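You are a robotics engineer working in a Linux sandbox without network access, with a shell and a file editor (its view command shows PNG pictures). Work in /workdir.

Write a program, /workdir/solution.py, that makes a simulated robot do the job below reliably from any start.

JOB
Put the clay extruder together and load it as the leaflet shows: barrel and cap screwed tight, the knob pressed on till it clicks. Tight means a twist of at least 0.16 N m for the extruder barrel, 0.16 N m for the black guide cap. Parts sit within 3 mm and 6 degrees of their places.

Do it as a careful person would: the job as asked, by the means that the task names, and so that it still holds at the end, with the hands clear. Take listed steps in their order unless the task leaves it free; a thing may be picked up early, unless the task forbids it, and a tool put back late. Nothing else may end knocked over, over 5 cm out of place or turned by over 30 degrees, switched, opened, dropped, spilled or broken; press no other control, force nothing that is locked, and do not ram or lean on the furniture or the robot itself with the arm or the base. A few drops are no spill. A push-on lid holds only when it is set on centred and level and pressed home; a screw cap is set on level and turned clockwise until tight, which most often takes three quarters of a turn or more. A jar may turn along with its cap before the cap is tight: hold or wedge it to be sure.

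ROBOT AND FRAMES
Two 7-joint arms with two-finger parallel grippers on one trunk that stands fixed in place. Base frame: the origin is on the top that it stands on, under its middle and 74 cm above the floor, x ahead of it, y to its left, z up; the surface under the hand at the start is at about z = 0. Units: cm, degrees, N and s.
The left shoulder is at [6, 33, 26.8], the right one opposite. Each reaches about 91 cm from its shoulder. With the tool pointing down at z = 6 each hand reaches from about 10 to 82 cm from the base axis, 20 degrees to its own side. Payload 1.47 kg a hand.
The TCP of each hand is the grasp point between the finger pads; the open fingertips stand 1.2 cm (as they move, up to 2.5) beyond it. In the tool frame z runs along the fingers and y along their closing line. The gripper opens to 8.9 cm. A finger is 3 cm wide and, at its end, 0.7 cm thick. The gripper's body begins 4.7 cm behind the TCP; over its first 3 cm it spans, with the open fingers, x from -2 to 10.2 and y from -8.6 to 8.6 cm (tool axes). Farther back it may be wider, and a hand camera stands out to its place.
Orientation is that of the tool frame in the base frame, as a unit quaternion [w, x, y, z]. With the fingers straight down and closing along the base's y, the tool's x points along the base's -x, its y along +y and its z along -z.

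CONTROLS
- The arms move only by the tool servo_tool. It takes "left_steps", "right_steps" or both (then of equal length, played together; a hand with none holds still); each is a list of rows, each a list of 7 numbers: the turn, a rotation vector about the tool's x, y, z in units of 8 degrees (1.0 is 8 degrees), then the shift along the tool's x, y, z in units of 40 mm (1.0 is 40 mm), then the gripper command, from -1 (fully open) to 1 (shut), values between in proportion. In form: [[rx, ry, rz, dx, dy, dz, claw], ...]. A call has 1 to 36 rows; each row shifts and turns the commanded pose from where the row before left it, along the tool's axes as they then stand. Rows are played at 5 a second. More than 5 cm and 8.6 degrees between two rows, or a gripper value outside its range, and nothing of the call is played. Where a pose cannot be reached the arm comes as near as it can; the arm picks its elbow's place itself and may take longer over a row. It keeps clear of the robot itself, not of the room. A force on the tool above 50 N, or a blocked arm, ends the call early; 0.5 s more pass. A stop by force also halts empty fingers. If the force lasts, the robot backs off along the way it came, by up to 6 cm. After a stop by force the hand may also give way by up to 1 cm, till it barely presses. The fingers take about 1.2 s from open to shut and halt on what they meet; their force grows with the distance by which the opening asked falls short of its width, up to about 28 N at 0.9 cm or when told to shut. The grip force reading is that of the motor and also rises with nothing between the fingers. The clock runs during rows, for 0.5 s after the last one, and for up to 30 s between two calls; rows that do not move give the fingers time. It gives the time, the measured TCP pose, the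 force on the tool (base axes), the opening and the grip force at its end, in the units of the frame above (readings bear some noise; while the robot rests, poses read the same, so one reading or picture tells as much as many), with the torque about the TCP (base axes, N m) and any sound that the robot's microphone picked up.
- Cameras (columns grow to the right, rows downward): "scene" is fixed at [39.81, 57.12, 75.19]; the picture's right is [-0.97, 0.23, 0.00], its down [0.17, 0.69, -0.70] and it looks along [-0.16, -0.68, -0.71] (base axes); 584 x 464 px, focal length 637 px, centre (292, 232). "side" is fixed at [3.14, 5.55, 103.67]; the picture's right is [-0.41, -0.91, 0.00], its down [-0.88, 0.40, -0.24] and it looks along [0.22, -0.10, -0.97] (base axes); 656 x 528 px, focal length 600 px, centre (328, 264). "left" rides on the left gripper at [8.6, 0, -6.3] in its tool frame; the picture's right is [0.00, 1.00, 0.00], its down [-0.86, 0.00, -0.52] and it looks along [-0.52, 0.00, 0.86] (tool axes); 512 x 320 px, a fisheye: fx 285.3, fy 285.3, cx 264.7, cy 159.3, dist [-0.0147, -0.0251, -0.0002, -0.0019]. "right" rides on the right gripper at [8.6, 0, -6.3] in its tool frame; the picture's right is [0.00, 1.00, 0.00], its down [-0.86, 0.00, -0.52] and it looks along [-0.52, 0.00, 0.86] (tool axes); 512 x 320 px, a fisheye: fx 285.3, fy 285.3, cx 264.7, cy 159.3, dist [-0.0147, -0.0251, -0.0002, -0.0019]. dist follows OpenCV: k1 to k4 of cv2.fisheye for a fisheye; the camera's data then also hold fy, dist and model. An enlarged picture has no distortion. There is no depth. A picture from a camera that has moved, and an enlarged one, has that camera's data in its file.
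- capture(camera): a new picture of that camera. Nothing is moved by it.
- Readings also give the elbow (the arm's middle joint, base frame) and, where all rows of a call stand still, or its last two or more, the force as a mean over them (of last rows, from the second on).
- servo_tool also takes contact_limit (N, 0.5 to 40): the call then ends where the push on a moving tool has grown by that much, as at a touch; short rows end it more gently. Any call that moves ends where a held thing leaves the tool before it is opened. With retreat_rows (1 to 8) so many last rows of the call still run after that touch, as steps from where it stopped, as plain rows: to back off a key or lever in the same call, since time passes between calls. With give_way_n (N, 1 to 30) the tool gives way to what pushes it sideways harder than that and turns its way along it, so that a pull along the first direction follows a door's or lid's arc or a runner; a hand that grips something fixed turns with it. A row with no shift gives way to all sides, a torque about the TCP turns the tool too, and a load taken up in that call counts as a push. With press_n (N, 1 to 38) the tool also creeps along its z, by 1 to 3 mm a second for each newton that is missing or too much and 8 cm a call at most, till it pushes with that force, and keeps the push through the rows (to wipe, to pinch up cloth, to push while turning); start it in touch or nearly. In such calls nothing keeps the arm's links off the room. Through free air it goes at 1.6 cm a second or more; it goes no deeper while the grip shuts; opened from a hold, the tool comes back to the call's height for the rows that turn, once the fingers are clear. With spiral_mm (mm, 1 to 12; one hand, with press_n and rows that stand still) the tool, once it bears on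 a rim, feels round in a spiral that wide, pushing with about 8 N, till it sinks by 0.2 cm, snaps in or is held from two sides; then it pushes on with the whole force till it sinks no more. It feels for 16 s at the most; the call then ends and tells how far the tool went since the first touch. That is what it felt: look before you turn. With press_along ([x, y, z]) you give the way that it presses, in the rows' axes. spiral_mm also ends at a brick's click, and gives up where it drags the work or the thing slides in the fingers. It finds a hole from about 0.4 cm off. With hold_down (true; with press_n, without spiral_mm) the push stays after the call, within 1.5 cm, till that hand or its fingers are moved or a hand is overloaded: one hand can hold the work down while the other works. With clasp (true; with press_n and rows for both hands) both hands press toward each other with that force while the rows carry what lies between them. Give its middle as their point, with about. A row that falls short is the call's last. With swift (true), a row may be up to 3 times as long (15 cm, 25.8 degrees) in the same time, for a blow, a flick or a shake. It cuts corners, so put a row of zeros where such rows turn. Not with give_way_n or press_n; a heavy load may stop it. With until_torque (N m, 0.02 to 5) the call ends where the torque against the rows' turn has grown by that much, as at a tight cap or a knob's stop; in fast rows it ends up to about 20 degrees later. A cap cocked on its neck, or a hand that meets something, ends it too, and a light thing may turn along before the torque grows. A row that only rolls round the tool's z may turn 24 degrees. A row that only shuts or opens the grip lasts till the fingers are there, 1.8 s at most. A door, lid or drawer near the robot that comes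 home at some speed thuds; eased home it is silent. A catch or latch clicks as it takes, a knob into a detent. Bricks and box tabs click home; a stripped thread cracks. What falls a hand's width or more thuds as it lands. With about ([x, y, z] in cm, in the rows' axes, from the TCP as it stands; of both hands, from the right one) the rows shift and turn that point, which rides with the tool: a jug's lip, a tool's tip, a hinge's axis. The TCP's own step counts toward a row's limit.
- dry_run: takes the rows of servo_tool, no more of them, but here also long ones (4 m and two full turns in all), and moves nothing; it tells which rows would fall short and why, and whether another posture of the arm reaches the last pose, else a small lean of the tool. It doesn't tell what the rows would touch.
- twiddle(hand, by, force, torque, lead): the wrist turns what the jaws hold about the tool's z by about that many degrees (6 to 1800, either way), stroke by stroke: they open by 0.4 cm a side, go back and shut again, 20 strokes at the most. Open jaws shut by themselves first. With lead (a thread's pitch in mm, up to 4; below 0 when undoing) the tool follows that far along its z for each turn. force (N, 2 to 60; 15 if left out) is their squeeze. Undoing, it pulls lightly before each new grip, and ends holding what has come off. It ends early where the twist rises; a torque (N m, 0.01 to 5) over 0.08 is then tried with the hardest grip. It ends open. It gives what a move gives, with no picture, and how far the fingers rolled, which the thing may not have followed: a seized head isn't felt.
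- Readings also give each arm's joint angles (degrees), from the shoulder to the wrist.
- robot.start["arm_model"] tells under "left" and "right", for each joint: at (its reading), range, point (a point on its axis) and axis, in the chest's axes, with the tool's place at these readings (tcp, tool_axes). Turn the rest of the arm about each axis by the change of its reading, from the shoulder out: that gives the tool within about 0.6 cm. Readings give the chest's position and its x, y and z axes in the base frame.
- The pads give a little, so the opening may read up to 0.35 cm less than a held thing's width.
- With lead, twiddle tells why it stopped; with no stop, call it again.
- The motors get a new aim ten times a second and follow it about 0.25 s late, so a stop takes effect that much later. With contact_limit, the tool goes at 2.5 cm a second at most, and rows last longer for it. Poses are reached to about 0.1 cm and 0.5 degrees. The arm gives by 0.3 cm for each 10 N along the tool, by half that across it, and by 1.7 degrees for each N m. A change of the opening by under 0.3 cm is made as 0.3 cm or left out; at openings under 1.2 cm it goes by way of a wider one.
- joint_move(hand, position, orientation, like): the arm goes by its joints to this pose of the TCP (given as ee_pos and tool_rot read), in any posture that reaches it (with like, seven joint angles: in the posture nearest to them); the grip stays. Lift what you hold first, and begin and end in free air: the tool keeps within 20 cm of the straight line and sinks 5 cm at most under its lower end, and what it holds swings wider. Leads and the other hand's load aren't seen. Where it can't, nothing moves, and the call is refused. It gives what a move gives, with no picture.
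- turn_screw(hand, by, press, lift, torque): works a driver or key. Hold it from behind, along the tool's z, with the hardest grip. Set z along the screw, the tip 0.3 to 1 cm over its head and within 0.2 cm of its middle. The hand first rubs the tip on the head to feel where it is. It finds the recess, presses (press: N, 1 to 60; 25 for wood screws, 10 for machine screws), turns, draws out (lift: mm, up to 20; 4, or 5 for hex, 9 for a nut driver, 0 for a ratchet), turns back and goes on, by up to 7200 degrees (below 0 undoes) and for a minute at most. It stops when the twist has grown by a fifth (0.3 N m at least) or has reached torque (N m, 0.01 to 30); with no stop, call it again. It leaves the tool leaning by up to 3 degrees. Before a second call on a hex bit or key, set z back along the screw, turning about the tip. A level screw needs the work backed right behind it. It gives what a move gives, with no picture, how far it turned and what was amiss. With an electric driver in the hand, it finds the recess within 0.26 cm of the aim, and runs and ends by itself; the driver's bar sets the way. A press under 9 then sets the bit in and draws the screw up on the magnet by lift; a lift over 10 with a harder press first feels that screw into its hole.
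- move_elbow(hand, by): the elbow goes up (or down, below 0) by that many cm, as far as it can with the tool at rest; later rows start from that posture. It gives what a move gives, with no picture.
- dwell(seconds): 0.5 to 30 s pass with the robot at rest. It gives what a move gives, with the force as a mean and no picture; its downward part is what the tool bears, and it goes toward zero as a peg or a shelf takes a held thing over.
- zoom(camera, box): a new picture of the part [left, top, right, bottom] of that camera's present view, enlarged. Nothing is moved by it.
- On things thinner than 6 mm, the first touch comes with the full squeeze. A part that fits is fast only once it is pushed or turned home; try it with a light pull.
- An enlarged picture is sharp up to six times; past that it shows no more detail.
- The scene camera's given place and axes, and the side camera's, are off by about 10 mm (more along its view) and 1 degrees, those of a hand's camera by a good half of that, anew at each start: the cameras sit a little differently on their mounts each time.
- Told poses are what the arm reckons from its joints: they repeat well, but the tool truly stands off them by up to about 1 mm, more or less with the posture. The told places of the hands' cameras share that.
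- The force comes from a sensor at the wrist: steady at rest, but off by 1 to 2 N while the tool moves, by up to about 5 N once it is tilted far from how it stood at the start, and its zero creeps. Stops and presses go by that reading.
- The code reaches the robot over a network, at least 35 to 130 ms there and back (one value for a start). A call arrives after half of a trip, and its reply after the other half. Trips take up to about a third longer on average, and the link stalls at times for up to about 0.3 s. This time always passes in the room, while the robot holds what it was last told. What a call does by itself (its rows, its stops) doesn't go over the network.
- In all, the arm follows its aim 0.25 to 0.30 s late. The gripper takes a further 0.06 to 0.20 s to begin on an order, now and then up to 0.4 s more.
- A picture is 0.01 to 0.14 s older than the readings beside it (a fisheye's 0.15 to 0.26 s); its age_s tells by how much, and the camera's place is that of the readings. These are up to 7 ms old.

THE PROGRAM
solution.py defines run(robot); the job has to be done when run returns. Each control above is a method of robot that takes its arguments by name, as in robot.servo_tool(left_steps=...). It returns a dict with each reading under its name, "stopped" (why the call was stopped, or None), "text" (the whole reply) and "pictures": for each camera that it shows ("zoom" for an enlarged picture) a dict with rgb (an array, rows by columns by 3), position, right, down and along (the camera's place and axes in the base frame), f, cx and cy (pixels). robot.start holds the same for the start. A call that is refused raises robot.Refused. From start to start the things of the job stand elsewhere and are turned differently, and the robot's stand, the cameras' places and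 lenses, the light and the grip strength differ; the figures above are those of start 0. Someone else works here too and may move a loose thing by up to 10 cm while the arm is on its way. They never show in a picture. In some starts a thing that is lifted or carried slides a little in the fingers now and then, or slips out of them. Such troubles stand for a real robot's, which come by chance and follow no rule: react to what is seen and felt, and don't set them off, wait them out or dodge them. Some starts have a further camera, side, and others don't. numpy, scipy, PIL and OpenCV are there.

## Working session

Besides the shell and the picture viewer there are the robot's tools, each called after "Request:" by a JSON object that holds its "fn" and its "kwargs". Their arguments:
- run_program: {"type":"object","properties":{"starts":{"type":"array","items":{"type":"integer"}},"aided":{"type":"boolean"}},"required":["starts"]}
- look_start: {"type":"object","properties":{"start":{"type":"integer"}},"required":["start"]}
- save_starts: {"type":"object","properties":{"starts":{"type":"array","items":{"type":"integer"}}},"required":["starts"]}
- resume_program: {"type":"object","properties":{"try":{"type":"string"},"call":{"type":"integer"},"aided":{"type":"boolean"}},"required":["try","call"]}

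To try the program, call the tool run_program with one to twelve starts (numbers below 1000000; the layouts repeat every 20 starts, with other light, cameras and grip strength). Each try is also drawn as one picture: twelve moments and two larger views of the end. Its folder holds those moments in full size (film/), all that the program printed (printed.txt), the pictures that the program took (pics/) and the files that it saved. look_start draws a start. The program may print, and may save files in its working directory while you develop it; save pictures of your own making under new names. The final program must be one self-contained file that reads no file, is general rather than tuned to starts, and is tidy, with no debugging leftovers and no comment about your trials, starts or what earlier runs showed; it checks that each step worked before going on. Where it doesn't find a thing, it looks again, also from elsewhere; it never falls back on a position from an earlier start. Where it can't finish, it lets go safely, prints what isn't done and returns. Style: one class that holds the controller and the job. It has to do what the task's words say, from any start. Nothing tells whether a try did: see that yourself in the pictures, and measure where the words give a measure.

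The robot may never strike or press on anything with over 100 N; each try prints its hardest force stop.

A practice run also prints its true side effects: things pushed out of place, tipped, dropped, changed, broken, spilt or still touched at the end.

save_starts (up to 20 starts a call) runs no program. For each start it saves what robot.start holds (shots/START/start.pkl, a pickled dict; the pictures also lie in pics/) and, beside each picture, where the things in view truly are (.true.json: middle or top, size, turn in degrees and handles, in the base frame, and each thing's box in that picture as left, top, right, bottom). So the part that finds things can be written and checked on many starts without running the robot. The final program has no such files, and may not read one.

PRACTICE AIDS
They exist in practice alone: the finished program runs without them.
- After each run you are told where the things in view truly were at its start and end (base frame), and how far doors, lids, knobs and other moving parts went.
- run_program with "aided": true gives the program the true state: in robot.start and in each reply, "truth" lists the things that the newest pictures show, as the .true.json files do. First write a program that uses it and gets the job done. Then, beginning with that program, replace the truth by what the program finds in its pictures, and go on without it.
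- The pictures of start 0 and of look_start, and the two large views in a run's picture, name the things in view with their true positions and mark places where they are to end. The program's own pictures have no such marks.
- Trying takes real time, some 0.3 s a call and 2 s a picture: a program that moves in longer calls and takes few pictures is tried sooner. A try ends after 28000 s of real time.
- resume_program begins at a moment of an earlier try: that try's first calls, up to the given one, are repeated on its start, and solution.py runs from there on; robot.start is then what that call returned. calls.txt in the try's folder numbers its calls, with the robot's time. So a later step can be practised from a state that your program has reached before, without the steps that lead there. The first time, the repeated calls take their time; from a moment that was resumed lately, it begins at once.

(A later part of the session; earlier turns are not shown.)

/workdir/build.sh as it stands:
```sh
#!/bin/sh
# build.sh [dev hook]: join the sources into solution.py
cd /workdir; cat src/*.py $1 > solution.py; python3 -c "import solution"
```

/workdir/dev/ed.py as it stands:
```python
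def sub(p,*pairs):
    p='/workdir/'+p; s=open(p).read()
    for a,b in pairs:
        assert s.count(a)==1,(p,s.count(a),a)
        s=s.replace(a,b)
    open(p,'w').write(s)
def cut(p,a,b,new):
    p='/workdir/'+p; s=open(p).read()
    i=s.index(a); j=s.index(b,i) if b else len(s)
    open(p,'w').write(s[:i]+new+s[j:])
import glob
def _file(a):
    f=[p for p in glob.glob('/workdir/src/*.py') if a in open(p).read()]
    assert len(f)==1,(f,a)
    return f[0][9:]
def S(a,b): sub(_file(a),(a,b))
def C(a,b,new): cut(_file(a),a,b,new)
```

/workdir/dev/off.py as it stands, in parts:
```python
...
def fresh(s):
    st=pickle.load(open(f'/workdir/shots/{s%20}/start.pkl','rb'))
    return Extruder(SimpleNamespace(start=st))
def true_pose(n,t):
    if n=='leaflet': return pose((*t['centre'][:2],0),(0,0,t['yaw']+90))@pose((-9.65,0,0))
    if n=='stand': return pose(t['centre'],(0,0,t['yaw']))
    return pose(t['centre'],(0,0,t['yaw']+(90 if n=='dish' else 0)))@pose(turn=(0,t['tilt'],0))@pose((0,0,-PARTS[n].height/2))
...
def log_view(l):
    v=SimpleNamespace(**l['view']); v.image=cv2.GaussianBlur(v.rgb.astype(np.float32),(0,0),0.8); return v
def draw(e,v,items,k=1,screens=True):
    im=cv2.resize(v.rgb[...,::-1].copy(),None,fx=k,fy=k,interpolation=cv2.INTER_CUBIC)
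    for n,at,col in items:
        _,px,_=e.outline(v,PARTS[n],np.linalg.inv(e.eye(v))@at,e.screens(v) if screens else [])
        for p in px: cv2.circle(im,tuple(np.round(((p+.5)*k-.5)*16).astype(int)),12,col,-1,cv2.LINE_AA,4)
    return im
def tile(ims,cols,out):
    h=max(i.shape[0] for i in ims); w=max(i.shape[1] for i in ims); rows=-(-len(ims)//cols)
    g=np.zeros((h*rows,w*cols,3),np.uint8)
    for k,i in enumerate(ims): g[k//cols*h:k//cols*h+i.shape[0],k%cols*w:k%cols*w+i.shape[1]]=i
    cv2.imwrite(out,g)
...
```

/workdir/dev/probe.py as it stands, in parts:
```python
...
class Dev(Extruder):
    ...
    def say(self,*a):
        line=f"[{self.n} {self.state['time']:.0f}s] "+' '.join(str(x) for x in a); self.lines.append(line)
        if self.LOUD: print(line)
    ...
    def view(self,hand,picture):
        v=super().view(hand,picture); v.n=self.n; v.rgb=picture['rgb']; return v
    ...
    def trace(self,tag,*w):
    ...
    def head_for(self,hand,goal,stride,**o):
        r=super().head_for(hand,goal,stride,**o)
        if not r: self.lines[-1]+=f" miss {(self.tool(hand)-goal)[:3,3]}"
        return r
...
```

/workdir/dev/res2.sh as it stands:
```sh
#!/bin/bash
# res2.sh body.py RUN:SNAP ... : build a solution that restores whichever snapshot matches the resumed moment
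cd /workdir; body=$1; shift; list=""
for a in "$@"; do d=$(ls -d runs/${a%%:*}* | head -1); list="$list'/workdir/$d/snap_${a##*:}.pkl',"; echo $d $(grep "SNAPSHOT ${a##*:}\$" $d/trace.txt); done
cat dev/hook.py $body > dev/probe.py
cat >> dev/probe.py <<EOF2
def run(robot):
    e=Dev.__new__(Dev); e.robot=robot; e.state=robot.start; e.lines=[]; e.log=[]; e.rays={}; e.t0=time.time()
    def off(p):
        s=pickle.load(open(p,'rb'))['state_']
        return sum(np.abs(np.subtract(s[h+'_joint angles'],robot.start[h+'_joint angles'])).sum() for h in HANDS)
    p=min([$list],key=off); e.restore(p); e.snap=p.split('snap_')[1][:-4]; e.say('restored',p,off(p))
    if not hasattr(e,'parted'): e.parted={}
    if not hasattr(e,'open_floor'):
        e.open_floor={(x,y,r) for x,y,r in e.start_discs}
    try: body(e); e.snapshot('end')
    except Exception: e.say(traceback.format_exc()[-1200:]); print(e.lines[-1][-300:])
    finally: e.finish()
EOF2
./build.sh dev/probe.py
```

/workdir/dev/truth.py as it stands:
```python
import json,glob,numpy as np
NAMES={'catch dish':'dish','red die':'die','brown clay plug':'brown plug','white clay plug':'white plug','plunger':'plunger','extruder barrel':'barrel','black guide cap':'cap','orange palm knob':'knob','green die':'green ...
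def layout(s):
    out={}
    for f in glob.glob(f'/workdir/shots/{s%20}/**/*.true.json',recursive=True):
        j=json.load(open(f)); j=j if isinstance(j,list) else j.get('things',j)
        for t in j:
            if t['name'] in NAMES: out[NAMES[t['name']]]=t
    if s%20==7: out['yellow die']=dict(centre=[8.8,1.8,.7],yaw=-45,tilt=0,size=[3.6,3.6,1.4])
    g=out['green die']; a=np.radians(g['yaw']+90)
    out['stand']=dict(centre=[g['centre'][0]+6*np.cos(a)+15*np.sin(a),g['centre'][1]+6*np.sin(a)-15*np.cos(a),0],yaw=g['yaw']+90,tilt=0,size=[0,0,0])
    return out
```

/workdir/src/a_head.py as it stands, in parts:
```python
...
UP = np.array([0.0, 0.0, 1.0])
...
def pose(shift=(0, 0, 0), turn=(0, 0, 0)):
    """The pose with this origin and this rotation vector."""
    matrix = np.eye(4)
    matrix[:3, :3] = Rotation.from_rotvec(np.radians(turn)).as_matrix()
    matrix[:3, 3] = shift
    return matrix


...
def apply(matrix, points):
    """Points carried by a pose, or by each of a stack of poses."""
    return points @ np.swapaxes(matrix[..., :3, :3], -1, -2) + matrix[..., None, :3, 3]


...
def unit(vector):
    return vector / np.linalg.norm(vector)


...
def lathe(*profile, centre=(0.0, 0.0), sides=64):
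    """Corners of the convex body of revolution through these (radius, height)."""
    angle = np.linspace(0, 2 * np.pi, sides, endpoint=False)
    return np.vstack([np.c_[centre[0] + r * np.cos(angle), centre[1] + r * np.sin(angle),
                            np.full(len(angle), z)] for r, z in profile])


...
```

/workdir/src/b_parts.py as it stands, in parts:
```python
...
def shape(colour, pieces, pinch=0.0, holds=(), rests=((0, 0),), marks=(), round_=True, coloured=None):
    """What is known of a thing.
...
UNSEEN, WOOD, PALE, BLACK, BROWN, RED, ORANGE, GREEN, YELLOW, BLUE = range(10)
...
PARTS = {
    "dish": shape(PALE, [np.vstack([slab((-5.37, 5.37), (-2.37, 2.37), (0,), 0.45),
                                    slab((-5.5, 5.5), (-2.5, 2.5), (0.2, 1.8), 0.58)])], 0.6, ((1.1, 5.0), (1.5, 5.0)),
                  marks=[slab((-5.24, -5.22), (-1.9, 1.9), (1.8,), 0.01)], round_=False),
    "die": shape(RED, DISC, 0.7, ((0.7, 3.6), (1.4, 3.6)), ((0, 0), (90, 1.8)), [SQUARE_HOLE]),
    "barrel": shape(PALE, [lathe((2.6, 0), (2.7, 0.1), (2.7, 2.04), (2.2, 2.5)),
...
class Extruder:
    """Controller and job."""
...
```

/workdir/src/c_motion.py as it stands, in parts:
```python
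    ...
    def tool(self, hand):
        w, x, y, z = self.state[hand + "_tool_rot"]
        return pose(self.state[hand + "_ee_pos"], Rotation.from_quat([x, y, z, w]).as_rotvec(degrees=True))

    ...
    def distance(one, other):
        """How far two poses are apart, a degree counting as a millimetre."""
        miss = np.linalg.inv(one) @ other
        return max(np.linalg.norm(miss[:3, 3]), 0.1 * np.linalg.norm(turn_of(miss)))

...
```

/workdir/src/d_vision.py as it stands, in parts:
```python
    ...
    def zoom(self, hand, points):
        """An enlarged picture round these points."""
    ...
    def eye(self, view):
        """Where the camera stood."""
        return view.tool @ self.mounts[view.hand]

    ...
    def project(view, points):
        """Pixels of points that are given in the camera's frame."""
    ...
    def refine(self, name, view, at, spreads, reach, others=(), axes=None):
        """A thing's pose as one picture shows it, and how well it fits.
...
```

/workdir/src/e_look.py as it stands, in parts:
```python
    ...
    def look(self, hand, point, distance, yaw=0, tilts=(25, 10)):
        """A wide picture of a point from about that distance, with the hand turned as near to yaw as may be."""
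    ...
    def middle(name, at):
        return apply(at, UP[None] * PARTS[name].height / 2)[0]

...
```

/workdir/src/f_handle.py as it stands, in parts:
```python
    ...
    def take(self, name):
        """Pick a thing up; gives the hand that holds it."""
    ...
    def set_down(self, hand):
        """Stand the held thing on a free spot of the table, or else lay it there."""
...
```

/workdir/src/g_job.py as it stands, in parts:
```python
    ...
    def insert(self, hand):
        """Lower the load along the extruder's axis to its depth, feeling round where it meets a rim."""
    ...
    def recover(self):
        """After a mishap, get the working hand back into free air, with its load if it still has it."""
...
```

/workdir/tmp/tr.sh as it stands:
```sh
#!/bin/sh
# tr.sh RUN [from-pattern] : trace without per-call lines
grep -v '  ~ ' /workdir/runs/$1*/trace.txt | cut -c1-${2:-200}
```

Request:
{"fn": "resume_program", "kwargs": {"try": "027_start59", "call": 170, "aided": true}}

```text
start 59: the program ran to its end; ended at 532 s after 71 calls; force stops 0; side effects: none; picture: runs/039_start59/film.png
truly, at the start (base frame, cm): catch dish middle [40.9, 13.7, 0.9], turned -103.0 degrees; red die middle [29.8, -16.0, 0.7], turned 87.0 degrees; brown clay plug middle [44.2, -21.4, 1.2], turned -106.0 degrees; white clay plug middle [35.7, -27.7, 1.2], turned 67.0 degrees; plunger middle [11.9, -12.5, 3.4], turned -86.0 degrees; extruder barrel middle [9.9, -2.8, 2.5], turned -105.0 degrees; black guide cap middle [44.0, 0.5, 0.8], turned -9.0 degrees; orange palm knob middle [24.2, -39.6, 1.1], turned 172.0 degrees; clay extruder leaflet middle [60.2, -10.5, 13.3], turned -94.0 degrees; green die middle [26.5, 11.0, 0.7], turned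 -90.0 degrees; yellow die middle [27.5, 25.0, 0.7], turned -90.0 degrees
truly, at the end (base frame, cm): catch dish middle [30.6, -4.0, 1.7], turned -90.0 degrees; red die middle [32.5, -4.0, 7.0], turned 0.0 degrees; brown clay plug middle [44.2, -21.4, 1.2], turned -106.0 degrees; white clay plug middle [35.7, -27.7, 1.2], turned 67.0 degrees; plunger middle [11.9, -12.5, 3.4], turned -86.0 degrees; extruder barrel middle [32.5, -4.0, 10.0], turned 65.0 degrees; black guide cap middle [44.0, 0.5, 0.8], turned -9.0 degrees; orange palm knob middle [24.2, -39.6, 1.1], turned 172.0 degrees
installed barrel
```

```bash
cd /workdir && awk -F'[][ ]' '$2>=262 && $2<=283' runs/038*/trace.txt | cut -c1-330; sh tmp/tr.sh 039 170 | grep -E 'hover|pinned|TROUBLE|check|real|sink'
```

```text
[262 516s] hover barrel right cost 1.0 yaw 0 lean (0, 0) hold 0 score 0.80 err [-0.15 -0.06  0.  ] true z 4.0 tilt 0 yaw 149.0 vs -60
[263 520s]   ~ servo r 4 [ 6.43 15.01 11.33] yaw 0.0 [0.11 0.11] F [0.2, -0.1, 0.2] [0.02, 0.04, 0.0] o 6.19 0.1  miss [ 0.01  0.01 -0.02]
[264 520s] inspect barrel q 0.34 err [-0.12 -0.07 -0.  ] true z 4.0 tilt 0 yaw 149.0 vs -60
[265 521s]   ~ servo r 2 [ 6.43 15.02 10.82] yaw 0.0 [0.11 0.11] F [0.1, 0.1, 0.4] [-0.01, 0.01, 0.0] o 6.19 0.1  miss [-0.02  0.03 -0.03]
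[266 524s]   ~ servo r 11 [ 6.45 14.99  6.98] yaw 0.0 [0.11 0.11] F [0.0, -0.2, 0.2] [0.02, 0.01, 0.0] o 6.19 0.1  miss [ 0.   -0.    0.03]
[267 526s]   ~ servo r 3 [ 6.45 14.99  6.99] yaw 0.0 [0.23 0.23] F [0.3, -0.2, 0.1] [0.06, 0.05, -0.01] o 4.36 27.0 
[268 529s]   ~ servo r 9 [ 6.43 14.95 18.04] yaw 0.0 [0.11 0.  ] F [0.4, -0.1, -1.3] [0.02, 0.06, 0.0] o 4.36 27.4  miss [-0.02 -0.04  0.09]
[269 529s] feel barrel q 0.59 0.59 open 4.36 d [-0.07 -0.05  0.09] [-0.   0.2 -0. ] mid [-0.06 -0.05  3.07] err [ 0.03 -0.06 -0.14] true z 15.1 tilt 0 yaw 149.0 vs -60
[269 529s] SNAPSHOT barrel6_held
[272 532s] feel barrel q 0.61 0.61 open 4.36 d [ 0.  0. -0.] [-0.  0. -0.] mid [-0.06 -0.04  3.07] err [-0.03 -0.03 -0.16] true z 16.1 tilt 0 yaw 149.0 vs -60
[273 536s]   ~ servo r 6 [-0.07  0.04 14.47] yaw 0.1 [0.23 0.  ] F [0.0, -0.3, -1.3] [0.04, 0.0, 0.0] o 4.32 27.0  miss [ 0.01 -0.01  0.  ]
[274 537s]   ~ servo r 18 [-0.05  0.06 14.18] yaw 0.1 [0.23 0.  ] F [-0.7, -0.7, 0.2] [0.03, 0.03, 0.0] o 4.32 26.8 {'stopped': "stopped in row 5 (right hand): the force on the tool changed by as much as was asked; the commanded pose now lies on the row's line, as far along as the tool got"}
[274 537s] sink left [0.03 0.01 1.01] foot [0.03 0.01 7.11] F [-0.7, -0.7, 0.2] [0.03, 0.03, 0.0]
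[275 555s]   ~ servo r 10 [-0.37  0.11 13.87] yaw -0.1 [ 0.57 -0.34] F [0.6, -3.1, 8.8] [0.0, 0.0, -0.01] o 4.32 26.0 {'the right tool went since the first touch': '[-0.3, 0.06, -0.32]'}
[276 556s]   ~ servo r 10 [-0.37  0.05 13.86] yaw -0.1 [ 0.46 -0.34] F [1.2, 0.2, -1.8] [0.03, -0.01, 0.0] o 4.32 27.5 {'stopped': "stopped in row 4 (right hand): the force on the tool changed by as much as was asked; the commanded pose now lies on the row's line, as far along as the tool got"}
[276 556s] sink left [ 0.   -0.06  0.69] foot [-0.26 -0.04  6.79] F [1.2, 0.2, -1.8] [0.03, -0.01, 0.0]
[277 573s]   ~ servo r 10 [ 0.08  0.04 13.78] yaw 0.3 [0.11 0.12] F [-4.2, 3.0, 4.8] [0.13, 0.18, 0.03] o 4.32 27.4 {'the right tool went since the first touch': '[0.42, -0.07, -0.09]'}
[278 575s]   ~ servo r 9 [ 0.1  -0.01 13.8 ] yaw 0.3 [0.11 0.34] F [-0.7, 2.2, 0.6] [0.14, 0.06, 0.0] o 4.32 26.8 {'stopped': "stopped in row 4 (right hand): the force on the tool changed by as much as was asked; the commanded pose now lies on the row's line, as far along as the tool got"}
[278 575s] sink left [ 0.02 -0.05  0.63] foot [ 0.16 -0.01  6.73] F [-0.7, 2.2, 0.6] [0.14, 0.06, 0.0]
[279 618s]   ~ twidd r 0 [-0.01  0.07 13.52] yaw -180.0 [ 0.46 -0.8 ] F [0.2, -0.1, 0.1] [0.02, 0.04, 0.0] o 6.48 0.1 {'fingers rolled': '720.0', 'strokes': '5'}
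[280 670s]   ~ twidd r 0 [-0.01  0.09 13.32] yaw -256.4 [ 0.39 -1.91] F [0.4, -0.3, 0.1] [0.04, 0.06, -0.01] o 6.48 0.1 {'stopped': 'the twist at the wrist rose to the torque asked for', 'fingers rolled': '639.0', 'strokes': '6'}
[281 671s]   ~ servo r 3 [-0.01  0.09 13.32] yaw -256.4 [ 0.39 -1.91] F [0.2, -0.5, 0.1] [0.07, 0.04, -0.01] o 8.28 0.0 
[282 673s]   ~ servo r 6 [-0.03  0.11 20.35] yaw -256.4 [ 0.39 -1.91] F [0.4, -0.4, 0.0] [0.06, 0.06, -0.01] o 8.28 0.1  miss [-0.02  0.02  0.03]
[283 673s] inspect barrel q 0.45 err [ 0.02 -0.07  0.  ] true z 10.0 tilt 0 yaw -156.0 vs -1
[283 673s] check barrel [0.01 0.06 6.01] [ 1.1  0.3 -0.4]
[185 307s] pinned barrel [ 6.75 -4.76  2.5 ] views 3 q 0.55 tilt 96 err [0.03 0.11 0.17] true z 2.5 tilt 95 yaw 168.0 vs 71
[188 340s] hover barrel left cost 6.4 yaw -98 lean (0, -24) hold 1 score 0.82 err [0.05 0.04 0.  ] true z 2.5 tilt 95 yaw 168.0 vs 80
[200 366s] sink left [ 0.05 -0.    0.35] foot [ 7.53 22.96  2.89] F [0.6, -0.3, 0.1] [-0.09, 0.01, 0.01]
[205 375s] hover barrel left cost 3.6 yaw -90 lean (45, 0) hold 0 score 0.83 err [-0.05  0.    0.  ] true z 2.5 tilt 95 yaw 173.0 vs 11
[217 405s] sink left [0.08 0.03 0.22] foot [ 7.57 22.   -0.08] F [0.3, 0.5, 1.2] [-0.17, -0.04, 0.08]
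[222 413s] hover barrel left cost 1.3 yaw 15 lean (0, 0) hold 0 score 0.79 err [-0.09  0.06  0.  ] true z 4.0 tilt 0 yaw 86.0 vs 144
[234 436s] sink left [0.03 0.   0.41] foot [ 0.01 -0.    6.51] F [0.3, -0.4, -2.2] [-0.02, 0.0, 0.02]
[239 528s] check barrel [-0.08 -0.04  6.08] [-0.1  0.2  0.4]
[241 532s] real 164s
```

```bash
cd /workdir && for f in runs/027*/trace.txt runs/030*/trace.txt; do grep -B1 '\] sink' $f | grep -v '^--' | paste - - | grep "force on the tool changed" | sed -E 's/.*stopped in row ([0-9]+).*sink left/row \1/' | cut -c1-75 | sed "s|^|$(basename $(dirname $f)) |"; done | awk '{print}' | grep -vE 'foot \[-[12]\.' | head -70
```

```text
027_start42 row 16 [ 0.03 -0.    0.42] foot [ 0.02 -0.01  6.42] F [-0.1, -0.2, 0.4] [-0
027_start42 row 13 [-0.02 -0.02  0.32] foot [ 4.48 11.02  2.91] F [-0.3, 0.2, 0.2] [0.0
027_start42 row 11 [ 0.03 -0.02  0.45] foot [ 4.56 21.    0.15] F [-0.2, -0.2, 0.6] [0.
027_start42 row 12 [ 0.02 -0.02  0.41] foot [ 0.01 -0.02  6.51] F [-0.2, 1.1, -0.5] [0.
027_start42 row 27 [0.03 0.02 0.34] foot [ 0.02  0.03 12.49] F [0.3, -0.3, 0.8] [0.04, 
027_start42 row 5 [-0.05 -0.03  0.45] foot [-0.05 -0.03 13.8 ] F [-1.3, -1.0, 1.3] [-0.
027_start42 row 18 [-0.03 -0.04  0.41] foot [-0.02 -0.04 18.63] F [-0.2, 0.6, 1.1] [-0.
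027_start42 row 11 [-0.03 -0.11  0.61] foot  F [-0.2, 0.3, 1.2] [-0.01, -0.01, 0.0]
027_start43 row 15 [ 0.03 -0.    0.42] foot [ 0.03 -0.01  6.42] F [-0.1, -0.1, 0.7] [0.
027_start43 row 7 [-0.01  0.01  0.64] foot [ 1.01 17.    3.21] F [0.0, -0.8, -0.3] [0.0
027_start43 row 14 [0.02 0.08 0.31] foot [ 7.52 21.08  0.03] F [0.5, -0.6, -0.5] [0.16,
027_start43 row 12 [-0.04 -0.02  0.4 ] foot [-0.05 -0.01  6.5 ] F [0.6, 0.5, -2.3] [0.0
027_start43 row 27 [0.03 0.02 0.34] foot [ 0.03  0.03 12.49] F [0.2, -0.1, 1.7] [-0.04,
027_start43 row 4 [-0.05 -0.03  0.47] foot [-0.05 -0.03 13.82] F [0.5, 0.2, 0.1] [-0.04
027_start43 row 19 [-0.    0.06  0.43] foot [-0.    0.05 18.65] F [0.6, 0.1, 0.9] [-0.0
027_start43 row 11 [-0.01  0.06  0.63] foot  F [0.4, -0.2, 0.3] [-0.04, 0.12, -0.01]
027_start50 row 15 [-0.02  0.    0.43] foot [-0.02 -0.01  6.43] F [0.1, 0.4, 0.1] [-0.0
027_start50 row 9 [-0.   -0.06  0.55] foot [ 4.6  25.84  3.1 ] F [0.1, 0.1, 0.1] [-0.02
027_start50 row 14 [ 0.02 -0.12  0.19] foot [ 4.57 18.8  -0.1 ] F [0.1, -0.7, 0.7] [0.0
027_start50 row 13 [-0.   -0.04  0.4 ] foot [-0.01 -0.04  6.5 ] F [1.1, 0.9, -0.5] [0.0
027_start50 row 27 [ 0.02 -0.08  0.36] foot [ 0.03 -0.06 12.51] F [0.3, -0.6, 0.7] [0.0
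027_start50 row 5 [-0.   -0.04  0.45] foot [-0.   -0.04 13.8 ] F [0.7, -1.4, 0.2] [0.03
027_start50 row 15 [0.03 0.03 0.28] foot [-10.63 -16.98  -0.01] F [0.0, -0.2, 1.3] [0.0
027_start50 row 19 [ 0.05 -0.03  0.41] foot [ 0.06 -0.03 18.63] F [-0.2, 0.1, 1.4] [-0.
027_start50 row 13 [ 0.03 -0.06  0.52] foot  F [0.0, 0.1, 1.4] [0.02, 0.03, -0.01]
027_start51 row 12 [ 0.01 -0.02  0.33] foot [-16.49   5.98   0.03] F [-0.8, -1.2, 0.0] 
027_start51 row 15 [0.01 0.03 0.41] foot [0.01 0.03 6.41] F [0.3, -0.1, 0.5] [0.05, 0.0
027_start51 row 15 [0.03 0.06 0.33] foot [ 5.55 21.48  2.86] F [0.2, -0.2, 0.0] [0.05, 
027_start51 row 14 [-0.04  0.02  0.33] foot [ 4.03 16.98  2.86] F [0.6, -0.1, 0.0] [-0.
027_start51 row 16 [0.07 0.05 0.21] foot [ 7.58 18.04 -0.09] F [0.2, -0.6, 1.8] [-0.02,
027_start51 row 13 [0.01 0.04 0.4 ] foot [-0.03  0.05  6.5 ] F [0.7, 0.4, -2.3] [0.05, 
027_start51 row 27 [ 0.01 -0.03  0.39] foot [ 0.03 -0.02 12.54] F [0.0, -0.4, 0.7] [0.0
027_start51 row 4 [-0.05 -0.01  0.49] foot [-0.04 -0.01 13.84] F [-0.2, -2.1, 0.9] [0.0
027_start51 row 19 [-0.    0.01  0.41] foot [ 0.01  0.   18.63] F [-0.4, -0.1, 1.8] [0.
027_start51 row 11 [0.04 0.   0.64] foot  F [-0.7, -0.2, 1.7] [0.04, -0.06, 0.01]
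027_start55 row 14 [0.03 0.01 0.41] foot [ 0.02 -0.    6.41] F [0.4, -0.1, 0.6] [-0.01,
027_start55 row 16 [ 0.04 -0.09  0.18] foot [ 7.57 15.93 -0.12] F [-0.3, 0.6, 1.8] [-0.
027_start55 row 13 [-0.04 -0.    0.39] foot [-0.06  0.02  6.49] F [0.0, 0.0, 0.2] [0.01
027_start55 row 27 [ 0.05 -0.01  0.34] foot [ 0.04 -0.01 12.49] F [0.4, -0.4, 0.8] [0.0
027_start55 row 4 [-0.06 -0.02  0.45] foot [-0.05 -0.02 13.8 ] F [0.0, -0.3, 0.1] [-0.0
027_start55 row 19 [ 0.02 -0.    0.42] foot [ 0.02 -0.01 18.64] F [0.6, 0.0, 0.9] [0.0,
027_start55 row 11 [ 0.04 -0.04  0.58] foot  F [0.3, -0.2, 0.8] [0.02, 0.08, 0.0]
027_start56 row 14 [0.01 0.01 0.32] foot [-16.47  -8.94   0.02] F [0.4, -0.8, 1.3] [0.1
027_start56 row 16 [ 0.01 -0.06  0.37] foot [ 0.01 -0.06  6.37] F [0.2, 0.4, 0.2] [-0.0
027_start56 row 16 [-0.04 -0.04  0.19] foot [-16.51  -8.97  -0.11] F [0.6, -1.7, 1.7] [
027_start56 row 14 [ 0.02 -0.    0.39] foot [0.03 0.01 6.49] F [0.0, 0.6, -0.3] [-0.04,
027_start56 row 26 [ 0.04 -0.03  0.37] foot [ 0.06 -0.04 12.52] F [0.2, 0.2, 0.4] [-0.0
027_start56 row 5 [-0.06 -0.02  0.44] foot [-0.06 -0.01 13.79] F [0.4, 0.3, 0.2] [-0.02
027_start56 row 19 [ 0.04 -0.04  0.37] foot [ 0.05 -0.05 18.59] F [-0.1, 0.3, 1.0] [-0.
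027_start56 row 12 [ 0.09 -0.04  0.6 ] foot  F [0.2, 0.2, 1.1] [-0.01, 0.07, -0.01]
027_start58 row 14 [-0.01  0.01  0.41] foot [ 5.5  21.01  0.13] F [-0.5, -0.5, 1.2] [0.
027_start58 row 15 [-0.02 -0.03  0.4 ] foot [-0.03 -0.03  6.4 ] F [-0.5, -0.6, 0.8] [0.
027_start58 row 12 [-0.02 -0.    0.27] foot [ 8.49 17.98 -0.02] F [0.0, -0.8, 0.3] [0.0
027_start58 row 13 [0.03 0.02 0.38] foot [0.05 0.02 6.48] F [-0.3, -1.4, -0.1] [0.1, -0
027_start58 row 12 [-0.02  0.04  0.38] foot [  2.53 -35.98   0.1 ] F [-0.5, -0.7, -0.2]
027_start58 row 26 [-0.03 -0.04  0.48] foot [-0.03 -0.04 12.63] F [0.2, -0.5, 0.9] [0.1
027_start58 row 4 [-0.03  0.02  0.49] foot [-0.03  0.02 13.84] F [0.5, -0.7, 0.5] [0.11
027_start58 row 18 [ 0.01 -0.05  0.45] foot [ 0.02 -0.06 18.67] F [-0.2, -0.2, 0.9] [0.
027_start58 row 11 [-0.   -0.04  0.57] foot  F [-0.1, -0.4, 1.0] [0.07, 0.0, -0.01]
027_start59 row 13 [0.04 0.   0.41] foot [ 0.05 -0.01  6.41] F [0.0, 0.0, 0.8] [-0.02, 
030_start60 row 15 [ 0.02 -0.01  1.09] foot [-3.11  0.02  0.86] F [-0.1, 0.0, 0.7] [-0.
030_start60 row 14 [ 0.02 -0.05  0.43] foot [ 0.01 -0.04  6.44] F [0.1, -0.1, 0.6] [-0.
030_start60 row 13 [ 0.01 -0.03  0.37] foot [ 4.4  21.97  0.06] F [-0.5, -0.3, -0.3] [0
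030_start60 row 13 [ 0.04 -0.    0.37] foot [0.02 0.   6.5 ] F [1.9, 1.3, -1.5] [0.03, 
030_start61 row 14 [0.03 0.   0.45] foot [ 0.02 -0.    6.43] F [0.4, -0.2, 0.3] [0.04, 
030_start61 row 11 [0.01 0.05 0.37] foot [ 9.49 17.6   2.95] F [-0.3, -0.3, 0.3] [-0.04
030_start61 row 11 [0.07 0.03 0.45] foot [ 7.55 21.02  0.17] F [2.2, -0.5, 2.1] [0.18, 
030_start61 row 13 [-0.    0.03  0.37] foot [-0.01  0.02  6.51] F [-0.5, 0.6, -0.5] [-0
030_start61 row 28 [ 0.01 -0.05  0.37] foot [ 0.01 -0.06 12.5 ] F [0.5, -0.1, 0.6] [0.0
030_start61 row 4 [0.01 0.01 0.5 ] foot [ 0.01  0.01 13.81] F [1.6, 0.7, -1.1] [-0.09, 
```

```bash
cd /workdir && python3 - <<'EOF'
import sys; sys.path.insert(0,'dev')
from ed import *
S('''        """Take the tool slowly toward a pose till it pushes with limit; gives how far it is left above it."""
        stopped = self.head_for(hand, goal, stride, contact_limit=limit)
        self.trace("sink", hand, goal, stopped)
''','''        """Take the tool slowly toward a pose till a touch stops it twice; gives how far it is left above it."""
        for _ in range(4):
            before = self.tool(hand)
            stopped = self.head_for(hand, goal, stride, contact_limit=limit)
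            if "force" not in (stopped or "") or self.distance(before, self.tool(hand)) < 0.15:
                break
        self.trace("sink", hand, goal, stopped)
''')
EOF
cat > tmp/b2.py <<'EOF'
def body(e):
    # turn the cap and the knob over for real, by pretending that they stand on their heads
    for n in ('cap','knob'):
        e.look(e.busy,e.middle(n,e.things[n]),30); 
        plain=Extruder.inspect; 
        real=e.things[n]
        e.things[n]=real@pose(UP*PARTS[n].height,(0,180,0))
        if n=='knob':
            keep=PARTS[n].pieces,PARTS[n].faces,PARTS[n].corners,PARTS[n].holds
            flip=pose(UP*2.2,(0,180,0)); q=shape(ORANGE,[apply(flip,p) for p in keep[0]],0.9,((1.4,3.8),(0.9,3.8)),PARTS[n].rests); old=PARTS[n]; PARTS[n]=q
        try:
            for _ in range(5):
                h=e.take(n); L=e.loads[h]; e.say('took',n,L.pose[:3,2])
                if L.pose[2,2]<-0.99: e.set_down(h); break
                e.set_down(h)
                if e.things.get(n,pose(turn=(0,90,0)))[2,2]>0.99: break
        except Trouble as t: print(n,t); e.recover()
        if n=='knob': PARTS[n]=old
        if n in e.things:
            p=e.middle(n,e.things[n])
            for d,yaw,t in((30,0,(0,)),(30,120,(12,)),(20,-120,(0,)),(50,0,(25,))):
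                v=e.look(e.busy,p,d,yaw,t); e.keep('inv',v,name=n,at=e.things[n]); z=e.zoom(e.busy,apply(e.things[n],PARTS[n].corners)); e.keep('inv',z,name=n,at=e.things[n])
EOF
ls runs/027_start55/ | head -40; dev/res2.sh tmp/b2.py 027_start55:cap
```

```text
calls.txt
film
film.png
log.pkl
pics
printed.txt
snap_barrel.pkl
snap_barrel_held.pkl
snap_brown_plug.pkl
snap_brown_plug_held.pkl
snap_cap.pkl
snap_cap_held.pkl
snap_die.pkl
snap_die_held.pkl
snap_dish.pkl
snap_dish_held.pkl
snap_end.pkl
snap_knob.pkl
snap_knob_held.pkl
snap_plunger.pkl
snap_plunger_held.pkl
snap_white_plug.pkl
snap_white_plug_held.pkl
solution.py
trace.txt
runs/027_start55 [224 476s] SNAPSHOT cap
```

Request:
{"fn": "resume_program", "kwargs": {"try": "027_start55", "call": 224, "aided": true}}

```text
start 55: the program ran to its end; ended at 693 s after 125 calls; force stops 0; side effects: none; picture: runs/040_start55/film.png
truly, at the start (base frame, cm): catch dish middle [47.6, 44.4, 0.9], turned -65.0 degrees; red die middle [43.5, 22.1, 0.7], turned 168.0 degrees; brown clay plug middle [38.4, -8.3, 1.2], turned 73.0 degrees; white clay plug middle [47.2, -11.0, 1.2], turned -122.0 degrees; plunger middle [38.0, -1.8, 3.4], turned 174.0 degrees; extruder barrel middle [15.9, 22.6, 2.5], turned 41.0 degrees; black guide cap middle [22.4, -0.7, 0.8], turned -114.0 degrees; orange palm knob middle [14.6, -3.8, 1.1], turned -121.0 degrees; green die middle [26.5, 26.0, 0.7], turned -90.0 degrees; yellow die middle [27.5, 40.0, 0.7], turned -90.0 degrees; clay extruder leaflet middle [63.0, 11.8, 13.3], turned -94.0 degrees
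truly, at the end (base frame, cm): catch dish middle [30.6, 11.0, 1.7], turned 90.0 degrees; red die middle [32.6, 11.1, 7.0], turned -180.0 degrees; brown clay plug middle [32.5, 11.0, 8.9], turned 47.0 degrees; white clay plug middle [32.5, 11.0, 11.3], turned -117.0 degrees; plunger middle [32.5, 11.0, 15.9], turned 175.0 degrees; extruder barrel middle [32.5, 11.0, 10.0], turned -86.0 degrees; black guide cap middle [33.9, -9.0, 0.8], turned -140.0 degrees; orange palm knob middle [19.4, -11.8, 1.1], turned -73.0 degrees
knob the knob is not under the hand
```

```bash
cd /workdir && sh tmp/tr.sh 040 190 | head -50; python3 - <<'EOF'
import sys; sys.path.insert(0,'dev')
from off import *
L=[l for l in pickle.load(open(glob.glob('runs/040*')[0]+'/log.pkl','rb')) if l['tag']=='inv']
ims=[cv2.resize(l['view']['rgb'][...,::-1],(320,320)) for l in L if l['view']['dist'] is None]
tile(ims,4,'tmp/g.png')
EOF
```

```text
[224 476s] restored /workdir/runs/027_start55/snap_cap.pkl 0.0
[231 485s] hover cap left cost 2.8 yaw -15 lean (45, 0) hold 0 score 0.90 err [ 0.04 -0.05  0.  ] true z 0.8 tilt 0 yaw -114.0 vs -180
[233 490s] inspect cap q 0.48 err [ 0.05 -0.04  0.  ] true z 0.8 tilt 0 yaw -114.0 vs -180
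[238 497s] feel cap q 0.80 0.80 open 5.52 d [ 0.09 -0.   -0.03] [-0. -1.  0.] mid [-1.01 -0.    1.85] err [0.03 0.01 0.09] true z 11.8 tilt 0 yaw -114.0 vs 180
[238 497s] took cap [-0.72 -0.    0.7 ]
[241 504s] feel cap q 0.90 0.90 open 5.52 d [ 0.  0. -0.] [-0. -0.  0.] mid [-1.01 -0.    1.85] err [-0.01 -0.07  0.01] true z 13.9 tilt 89 yaw 30.0 vs 31
[244 515s] sink left [-0.03 -0.02  0.27] foot [ -7.1  -14.7    2.77] F [0.3, 0.4, 1.5] [-0.14, 0.02, 0.05]
[256 537s] hover cap right cost 4.6 yaw -60 lean (-35, 0) hold 0 score 0.92 err [-0.09  0.04  0.  ] true z 2.8 tilt 90 yaw 30.0 vs 30
[258 540s] inspect cap q 0.53 err [-0.08  0.06  0.01] true z 2.8 tilt 90 yaw 30.0 vs 29
[263 549s] feel cap q 0.78 0.78 open 5.47 d [-0.02 -0.07 -0.05] [-0.   0.1 -0. ] mid [-1.21 -0.07  1.74] err [-0.1   0.08  0.09] true z 13.8 tilt 90 yaw 29.0 vs 29
[263 549s] took cap [ 0.82 -0.   -0.57]
[269 559s] feel cap q 0.85 0.85 open 5.47 d [ 0.   -0.   -0.01] [-0.  0. -0.] mid [-1.21 -0.07  1.73] err [0.05 0.08 0.12] true z 11.8 tilt 180 yaw -140.0 vs -75
[272 568s] sink left [-0.05  0.05  0.43] foot [  1.41 -19.93   0.13] F [0.2, -0.2, -0.6] [-0.11, -0.07, -0.01]
[303 617s] hover knob left cost 5.5 yaw -15 lean (55, 0) hold 0 score 0.91 err [ 0.02 -0.08  0.  ] true z 1.1 tilt 0 yaw -121.0 vs 180
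[305 622s] inspect knob q 0.74 err [ 0.02 -0.06  0.01] true z 1.1 tilt 0 yaw -121.0 vs -180
[310 629s] feel knob q 0.81 0.81 open 3.79 d [ 0.06  0.   -0.02] [-0.   0.3 -0. ] mid [-0.83  0.    1.83] err [0.04 0.01 0.11] true z 12.1 tilt 0 yaw -121.0 vs -180
[310 629s] took knob [-0.82  0.    0.58]
[315 637s] feel knob q 0.84 0.84 open 3.79 d [-0.01  0.    0.  ] [-0. -0. -0.] mid [-0.83  0.    1.83] err [-0.06 -0.01  0.01] true z 13.0 tilt 90 yaw -90.0 vs -90
[318 647s] sink left [ 0.02 -0.05  0.31] foot [-11.56 -23.03   1.9 ] F [0.9, 0.0, 0.5] [0.01, 0.0, 0.0]
[325 660s] hover knob left cost 5.5 yaw 0 lean (55, 0) hold 0 score 0.63 err [-0.2  -0.06  0.8 ] true z 1.1 tilt 180 yaw -73.0 vs -90
[328 665s] hover knob left cost 4.1 yaw 0 lean (55, 0) hold 0 score 0.55 err [-0.11 -0.02  0.8 ] true z 1.1 tilt 180 yaw -73.0 vs -90
[330 669s] inspect knob q 0.15 err [-0.2  0.   0.8] true z 1.1 tilt 180 yaw -73.0 vs -90
[349 693s] SNAPSHOT end
[349 693s] real 121s
```

View /workdir/tmp/g.png

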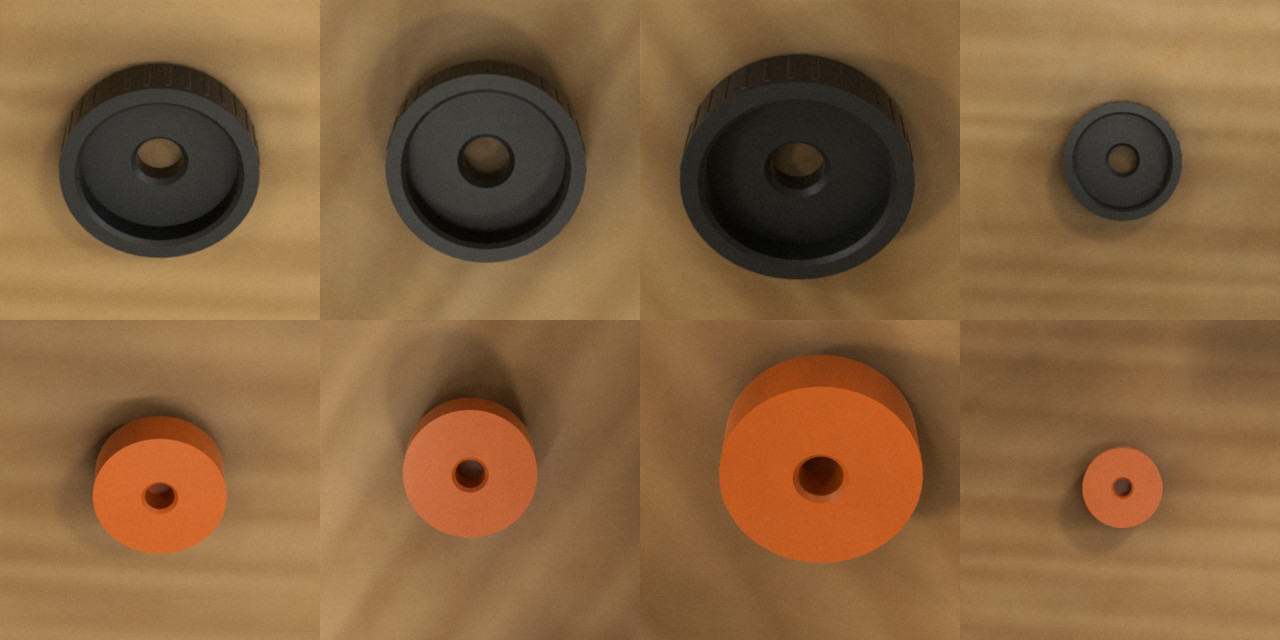

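```bash
cd /workdir && cat > tmp/p3.py <<'EOF'
import sys; sys.path.insert(0,'dev')
from off import *
C=[]
for d in sorted(glob.glob('runs/040*')+glob.glob('runs/027*')+glob.glob('runs/030_start6[1-4]')):
    for l in pickle.load(open(d+'/log.pkl','rb')):
        if l['tag'] in('inv','inspect') and l.get('name') in('cap','knob') and l['view']['dist'] is None and l['name'] in l['truth']:
            t=l['truth'][l['name']]
            if t['centre'][2]<3 and t['tilt'] in(0,180): C.append(l)
pickle.dump(C,open('tmp/capknob.pkl','wb')); print(len(C))
EOF
python3 tmp/p3.py; cat > tmp/p4.py <<'EOF'
import sys; sys.path.insert(0,'dev')
from off import *
C=pickle.load(open('tmp/capknob.pkl','rb')); e=fresh(0)
for n,sets in (('cap',[[(2.34,0),(0.8,1.6)],[(2.25,0),(0.7,1.6)],[(2.34,0),(0.63,1.6)],[(2.34,0)]]),('knob',[[(0.51,0)],[(0.42,0)]])):
  for marks in sets:
    PARTS[n].marks=[lathe(m) for m in marks]; out=[]
    for l in C:
        if l['name']!=n: continue
        e.mounts=l['mounts']; v=log_view(l); t=l['truth'][n]; T=true_pose(n,t); F=T@pose(UP*PARTS[n].height,(0,180,0))
        q=[e.refine(n,v,X,(0.5,0.5,0.02,0,0,5),0.5)[1] for X in(T,F)]
        out.append(f"{'I' if t['tilt'] else 'u'}{q[0]*100:.0f}/{q[1]*100:.0f}")
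    print(n,marks,' '.join(out))
EOF
python3 tmp/p4.py
```

```text
35
cap [(2.34, 0), (0.8, 1.6)] u64/47 u66/49 u61/46 u69/49 u53/37 u59/39 u69/50 u90/90 u69/51 u67/49 u65/47 u72/52 u39/27 I44/40 I48/41 I30/31 I43/51
cap [(2.25, 0), (0.7, 1.6)] u74/47 u75/50 u74/47 u78/51 u60/39 u66/42 u80/51 u90/90 u80/54 u75/47 u73/45 u81/52 u47/28 I30/43 I31/41 I25/31 I54/52
cap [(2.34, 0), (0.63, 1.6)] u79/47 u76/49 u74/46 u79/49 u63/37 u65/39 u78/50 u90/90 u79/51 u77/49 u76/47 u82/52 u43/27 I44/45 I48/38 I30/35 I43/48
cap [(2.34, 0)] u78/47 u86/49 u84/46 u80/49 u64/37 u73/39 u85/50 u90/90 u85/51 u86/49 u80/47 u91/52 u52/27 I44/51 I48/49 I30/41 I43/61
knob [(0.51, 0)] u96/31 u94/29 u95/18 u97/29 u89/30 u94/27 u94/27 u94/35 u94/21 u98/25 u92/31 u94/29 u74/20 I48/29 I54/28 I45/29 I42/27 I56/28
knob [(0.42, 0)] u96/31 u94/29 u95/21 u97/30 u89/27 u94/27 u94/28 u94/34 u94/28 u98/24 u92/29 u94/27 u74/18 I43/29 I39/28 I46/29 I37/27 I49/28
```

```bash
cd /workdir && cat > tmp/p5.py <<'EOF'
import sys; sys.path.insert(0,'dev')
from off import *
C=pickle.load(open('tmp/capknob.pkl','rb')); e=fresh(0)
PARTS['cap'].marks=[lathe((2.34,0))]; PARTS['knob'].marks=[lathe((0.51,0))]; ims=[]
for l in C:
    n=l['name']; t=l['truth'][n]
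    if not t['tilt'] or l['tag']!='inv': continue
    e.mounts=l['mounts']; v=log_view(l); T=true_pose(n,t); at,q=e.refine(n,v,T,(0.5,0.5,0.02,0,0,5),0.5); print(n,t['centre'],q,v.rgb.shape,(at-T)[:3,3])
    ims.append(cv2.resize(draw(e,v,[(n,at,(0,255,0))],1),(400,400)))
tile(ims[:3]+ims[4:7],3,'tmp/g.png')
EOF
python3 tmp/p5.py
```

```text
cap [33.9, -9.0, 0.8] 0.44256756756756754 (512, 512, 3) [ 0.05 -0.01  0.  ]
cap [33.9, -9.0, 0.8] 0.4819672131147541 (512, 512, 3) [-0.   -0.01  0.  ]
cap [33.9, -9.0, 0.8] 0.3023255813953488 (512, 512, 3) [-0.08 -0.07  0.  ]
cap [33.9, -9.0, 0.8] 0.43169398907103823 (512, 512, 3) [ 0. -0.  0.]
knob [19.4, -11.8, 1.1] 0.5419354838709678 (512, 512, 3) [ 0.07 -0.01  0.  ]
knob [19.4, -11.8, 1.1] 0.44516129032258067 (512, 512, 3) [-0.04  0.07  0.  ]
knob [19.4, -11.8, 1.1] 0.4186046511627907 (512, 512, 3) [-0.03  0.    0.  ]
knob [19.4, -11.8, 1.1] 0.5555555555555556 (512, 512, 3) [ 0.09 -0.    0.  ]
```

View /workdir/tmp/g.png

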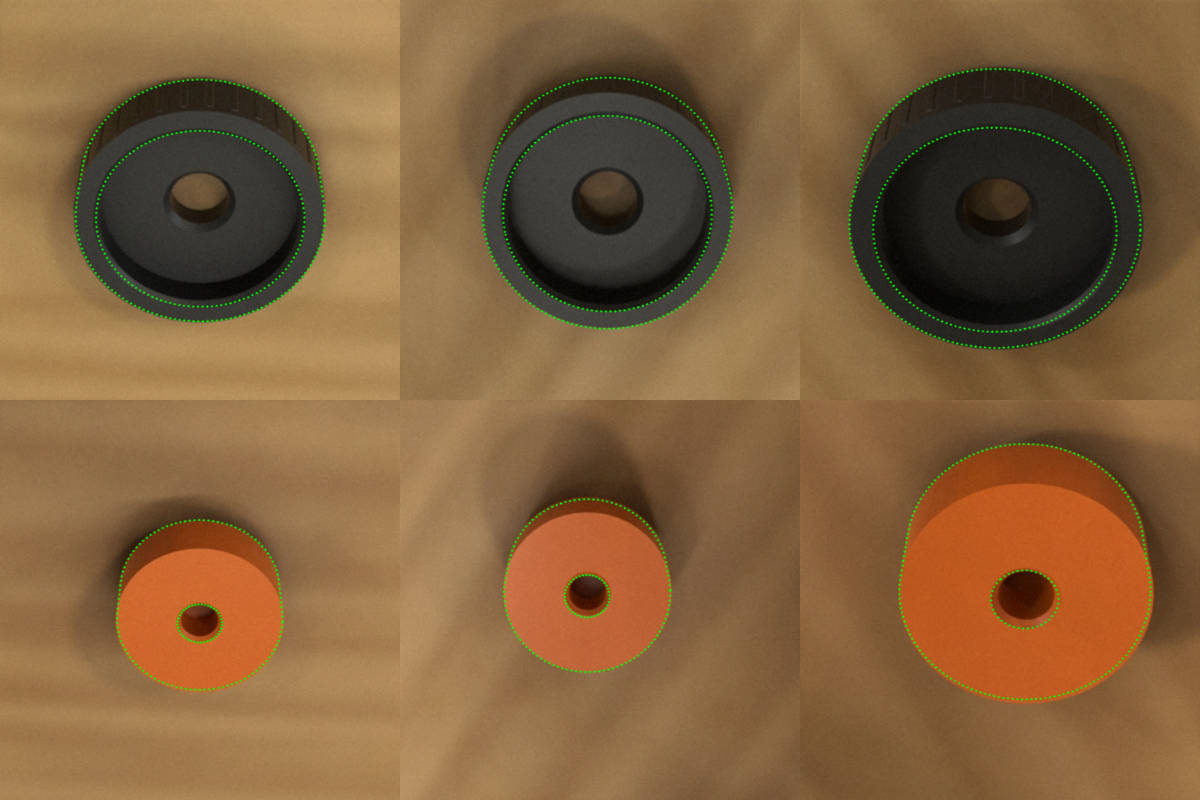

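```bash
cd /workdir && python3 - <<'EOF'
import sys; sys.path.insert(0,'dev')
from ed import *
S('lathe((1.8, 0), (1.9, 0.1), (1.9, 1.48)','lathe((1.87, 0), (1.9, 0.03), (1.9, 1.48)')
S('''# Where each part ends, in the stand's frame.
''','''# Parts that are hollow below: radii that lie in the shade of the hollow, and last one on the rim round it.
HOLLOWS = {"cap": [*np.linspace(1.4, 2.2, 9), 2.55], "knob": [0.0, 0.15, 0.3, 1.0]}
# Where each part ends, in the stand's frame.
''')
S('''    # ---- finding things by colour and shape ----
''','''    def turned_over(self, name, view, at):
        """Whether a picture shows a part's hollow end where this pose has its closed one, or the reverse."""
        local = np.linalg.inv(self.eye(view)) @ at
        facing = local[:3, 2] @ unit(local[:3, 3])
        rings = lathe(*[(radius, PARTS[name].height * (facing < 0)) for radius in HOLLOWS[name]]).reshape(-1, 64, 3)
        pixels = self.project(view, apply(local, rings)).astype(np.float32)
        shades = cv2.remap(view.image.mean(axis=2), pixels, None, cv2.INTER_LINEAR) + 1
        darkness = np.percentile(shades[:-1].min(axis=0) / shades[-1], 20)
        self.trace("hollow", name, facing, darkness)
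        return abs(facing) > 0.6 and (darkness < 0.7) != (facing > 0)

    # ---- finding things by colour and shape ----
''')
EOF
cat > tmp/p4.py <<'EOF'
import sys; sys.path.insert(0,'dev')
from off import *
C=pickle.load(open('tmp/capknob.pkl','rb')); e=fresh(0)
for n in('cap','knob'):
    out=[]
    for l in C:
        if l['name']!=n: continue
        e.mounts=l['mounts']; v=log_view(l); t=l['truth'][n]; T=true_pose(n,t); F=T@pose(UP*PARTS[n].height,(0,180,0)); r=[]
        e.trace=lambda *w:r.append(w)
        fits=[e.refine(n,v,X,(0.5,0.5,0.02,0,0,5),0.5) for X in(T,F)]
        z=[e.turned_over(n,v,f[0]) for f in fits]
        out.append(f"{'I' if t['tilt'] else 'u'} q{fits[0][1]:.2f}/{fits[1][1]:.2f} f{r[0][2]:.2f} d{r[0][3]:.2f}/{r[1][3]:.2f} {z[0]:d}{z[1]:d}")
    print(n,' | '.join(out))
EOF
python3 tmp/p4.py
```

```text
cap u q0.78/0.78 f-0.79 d0.90/0.90 01 | u q0.86/0.86 f-0.79 d0.88/0.88 01 | u q0.84/0.84 f-0.79 d0.86/0.86 01 | u q0.80/0.80 f-0.79 d0.70/0.70 10 | u q0.64/0.64 f-0.77 d0.89/0.89 01 | u q0.73/0.73 f-0.81 d0.76/0.76 01 | u q0.85/0.85 f-0.80 d0.98/0.98 01 | u q0.90/0.90 f-0.81 d1.00/1.00 01 | u q0.85/0.85 f-0.78 d0.91/0.91 01 | u q0.86/0.86 f-0.81 d0.96/0.96 01 | u q0.80/0.80 f-0.79 d0.89/0.89 01 | u q0.91/0.91 f-0.81 d0.86/0.86 01 | u q0.52/0.52 f-1.00 d0.98/0.98 01 | I q0.51/0.51 f0.84 d0.22/0.22 01 | I q0.49/0.49 f0.94 d0.15/0.15 01 | I q0.41/0.41 f0.84 d0.26/0.26 01 | I q0.61/0.61 f0.99 d0.44/0.44 01
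knob u q0.88/0.25 f-0.81 d0.83/0.84 01 | u q0.87/0.27 f-0.81 d0.91/0.84 01 | u q0.95/0.24 f-1.00 d0.98/0.98 01 | u q0.85/0.22 f-0.81 d0.87/0.89 01 | u q0.88/0.23 f-0.79 d0.87/0.88 01 | u q0.89/0.22 f-0.83 d0.82/0.91 01 | u q0.89/0.21 f-0.82 d0.87/0.91 01 | u q0.86/0.25 f-0.80 d0.88/0.89 01 | u q0.87/0.20 f-0.83 d0.93/0.91 01 | u q0.85/0.23 f-0.83 d0.93/0.91 01 | u q0.86/0.21 f-0.81 d0.83/0.87 01 | u q0.87/0.25 f-0.83 d0.91/0.88 01 | u q0.74/0.22 f-0.99 d0.92/0.91 01 | I q0.52/0.29 f0.99 d0.39/0.39 01 | I q0.72/0.35 f0.85 d0.24/0.33 01 | I q0.67/0.28 f0.95 d0.21/0.23 01 | I q0.57/0.22 f0.86 d0.25/0.30 01 | I q0.81/0.40 f0.99 d0.32/0.38 01
```

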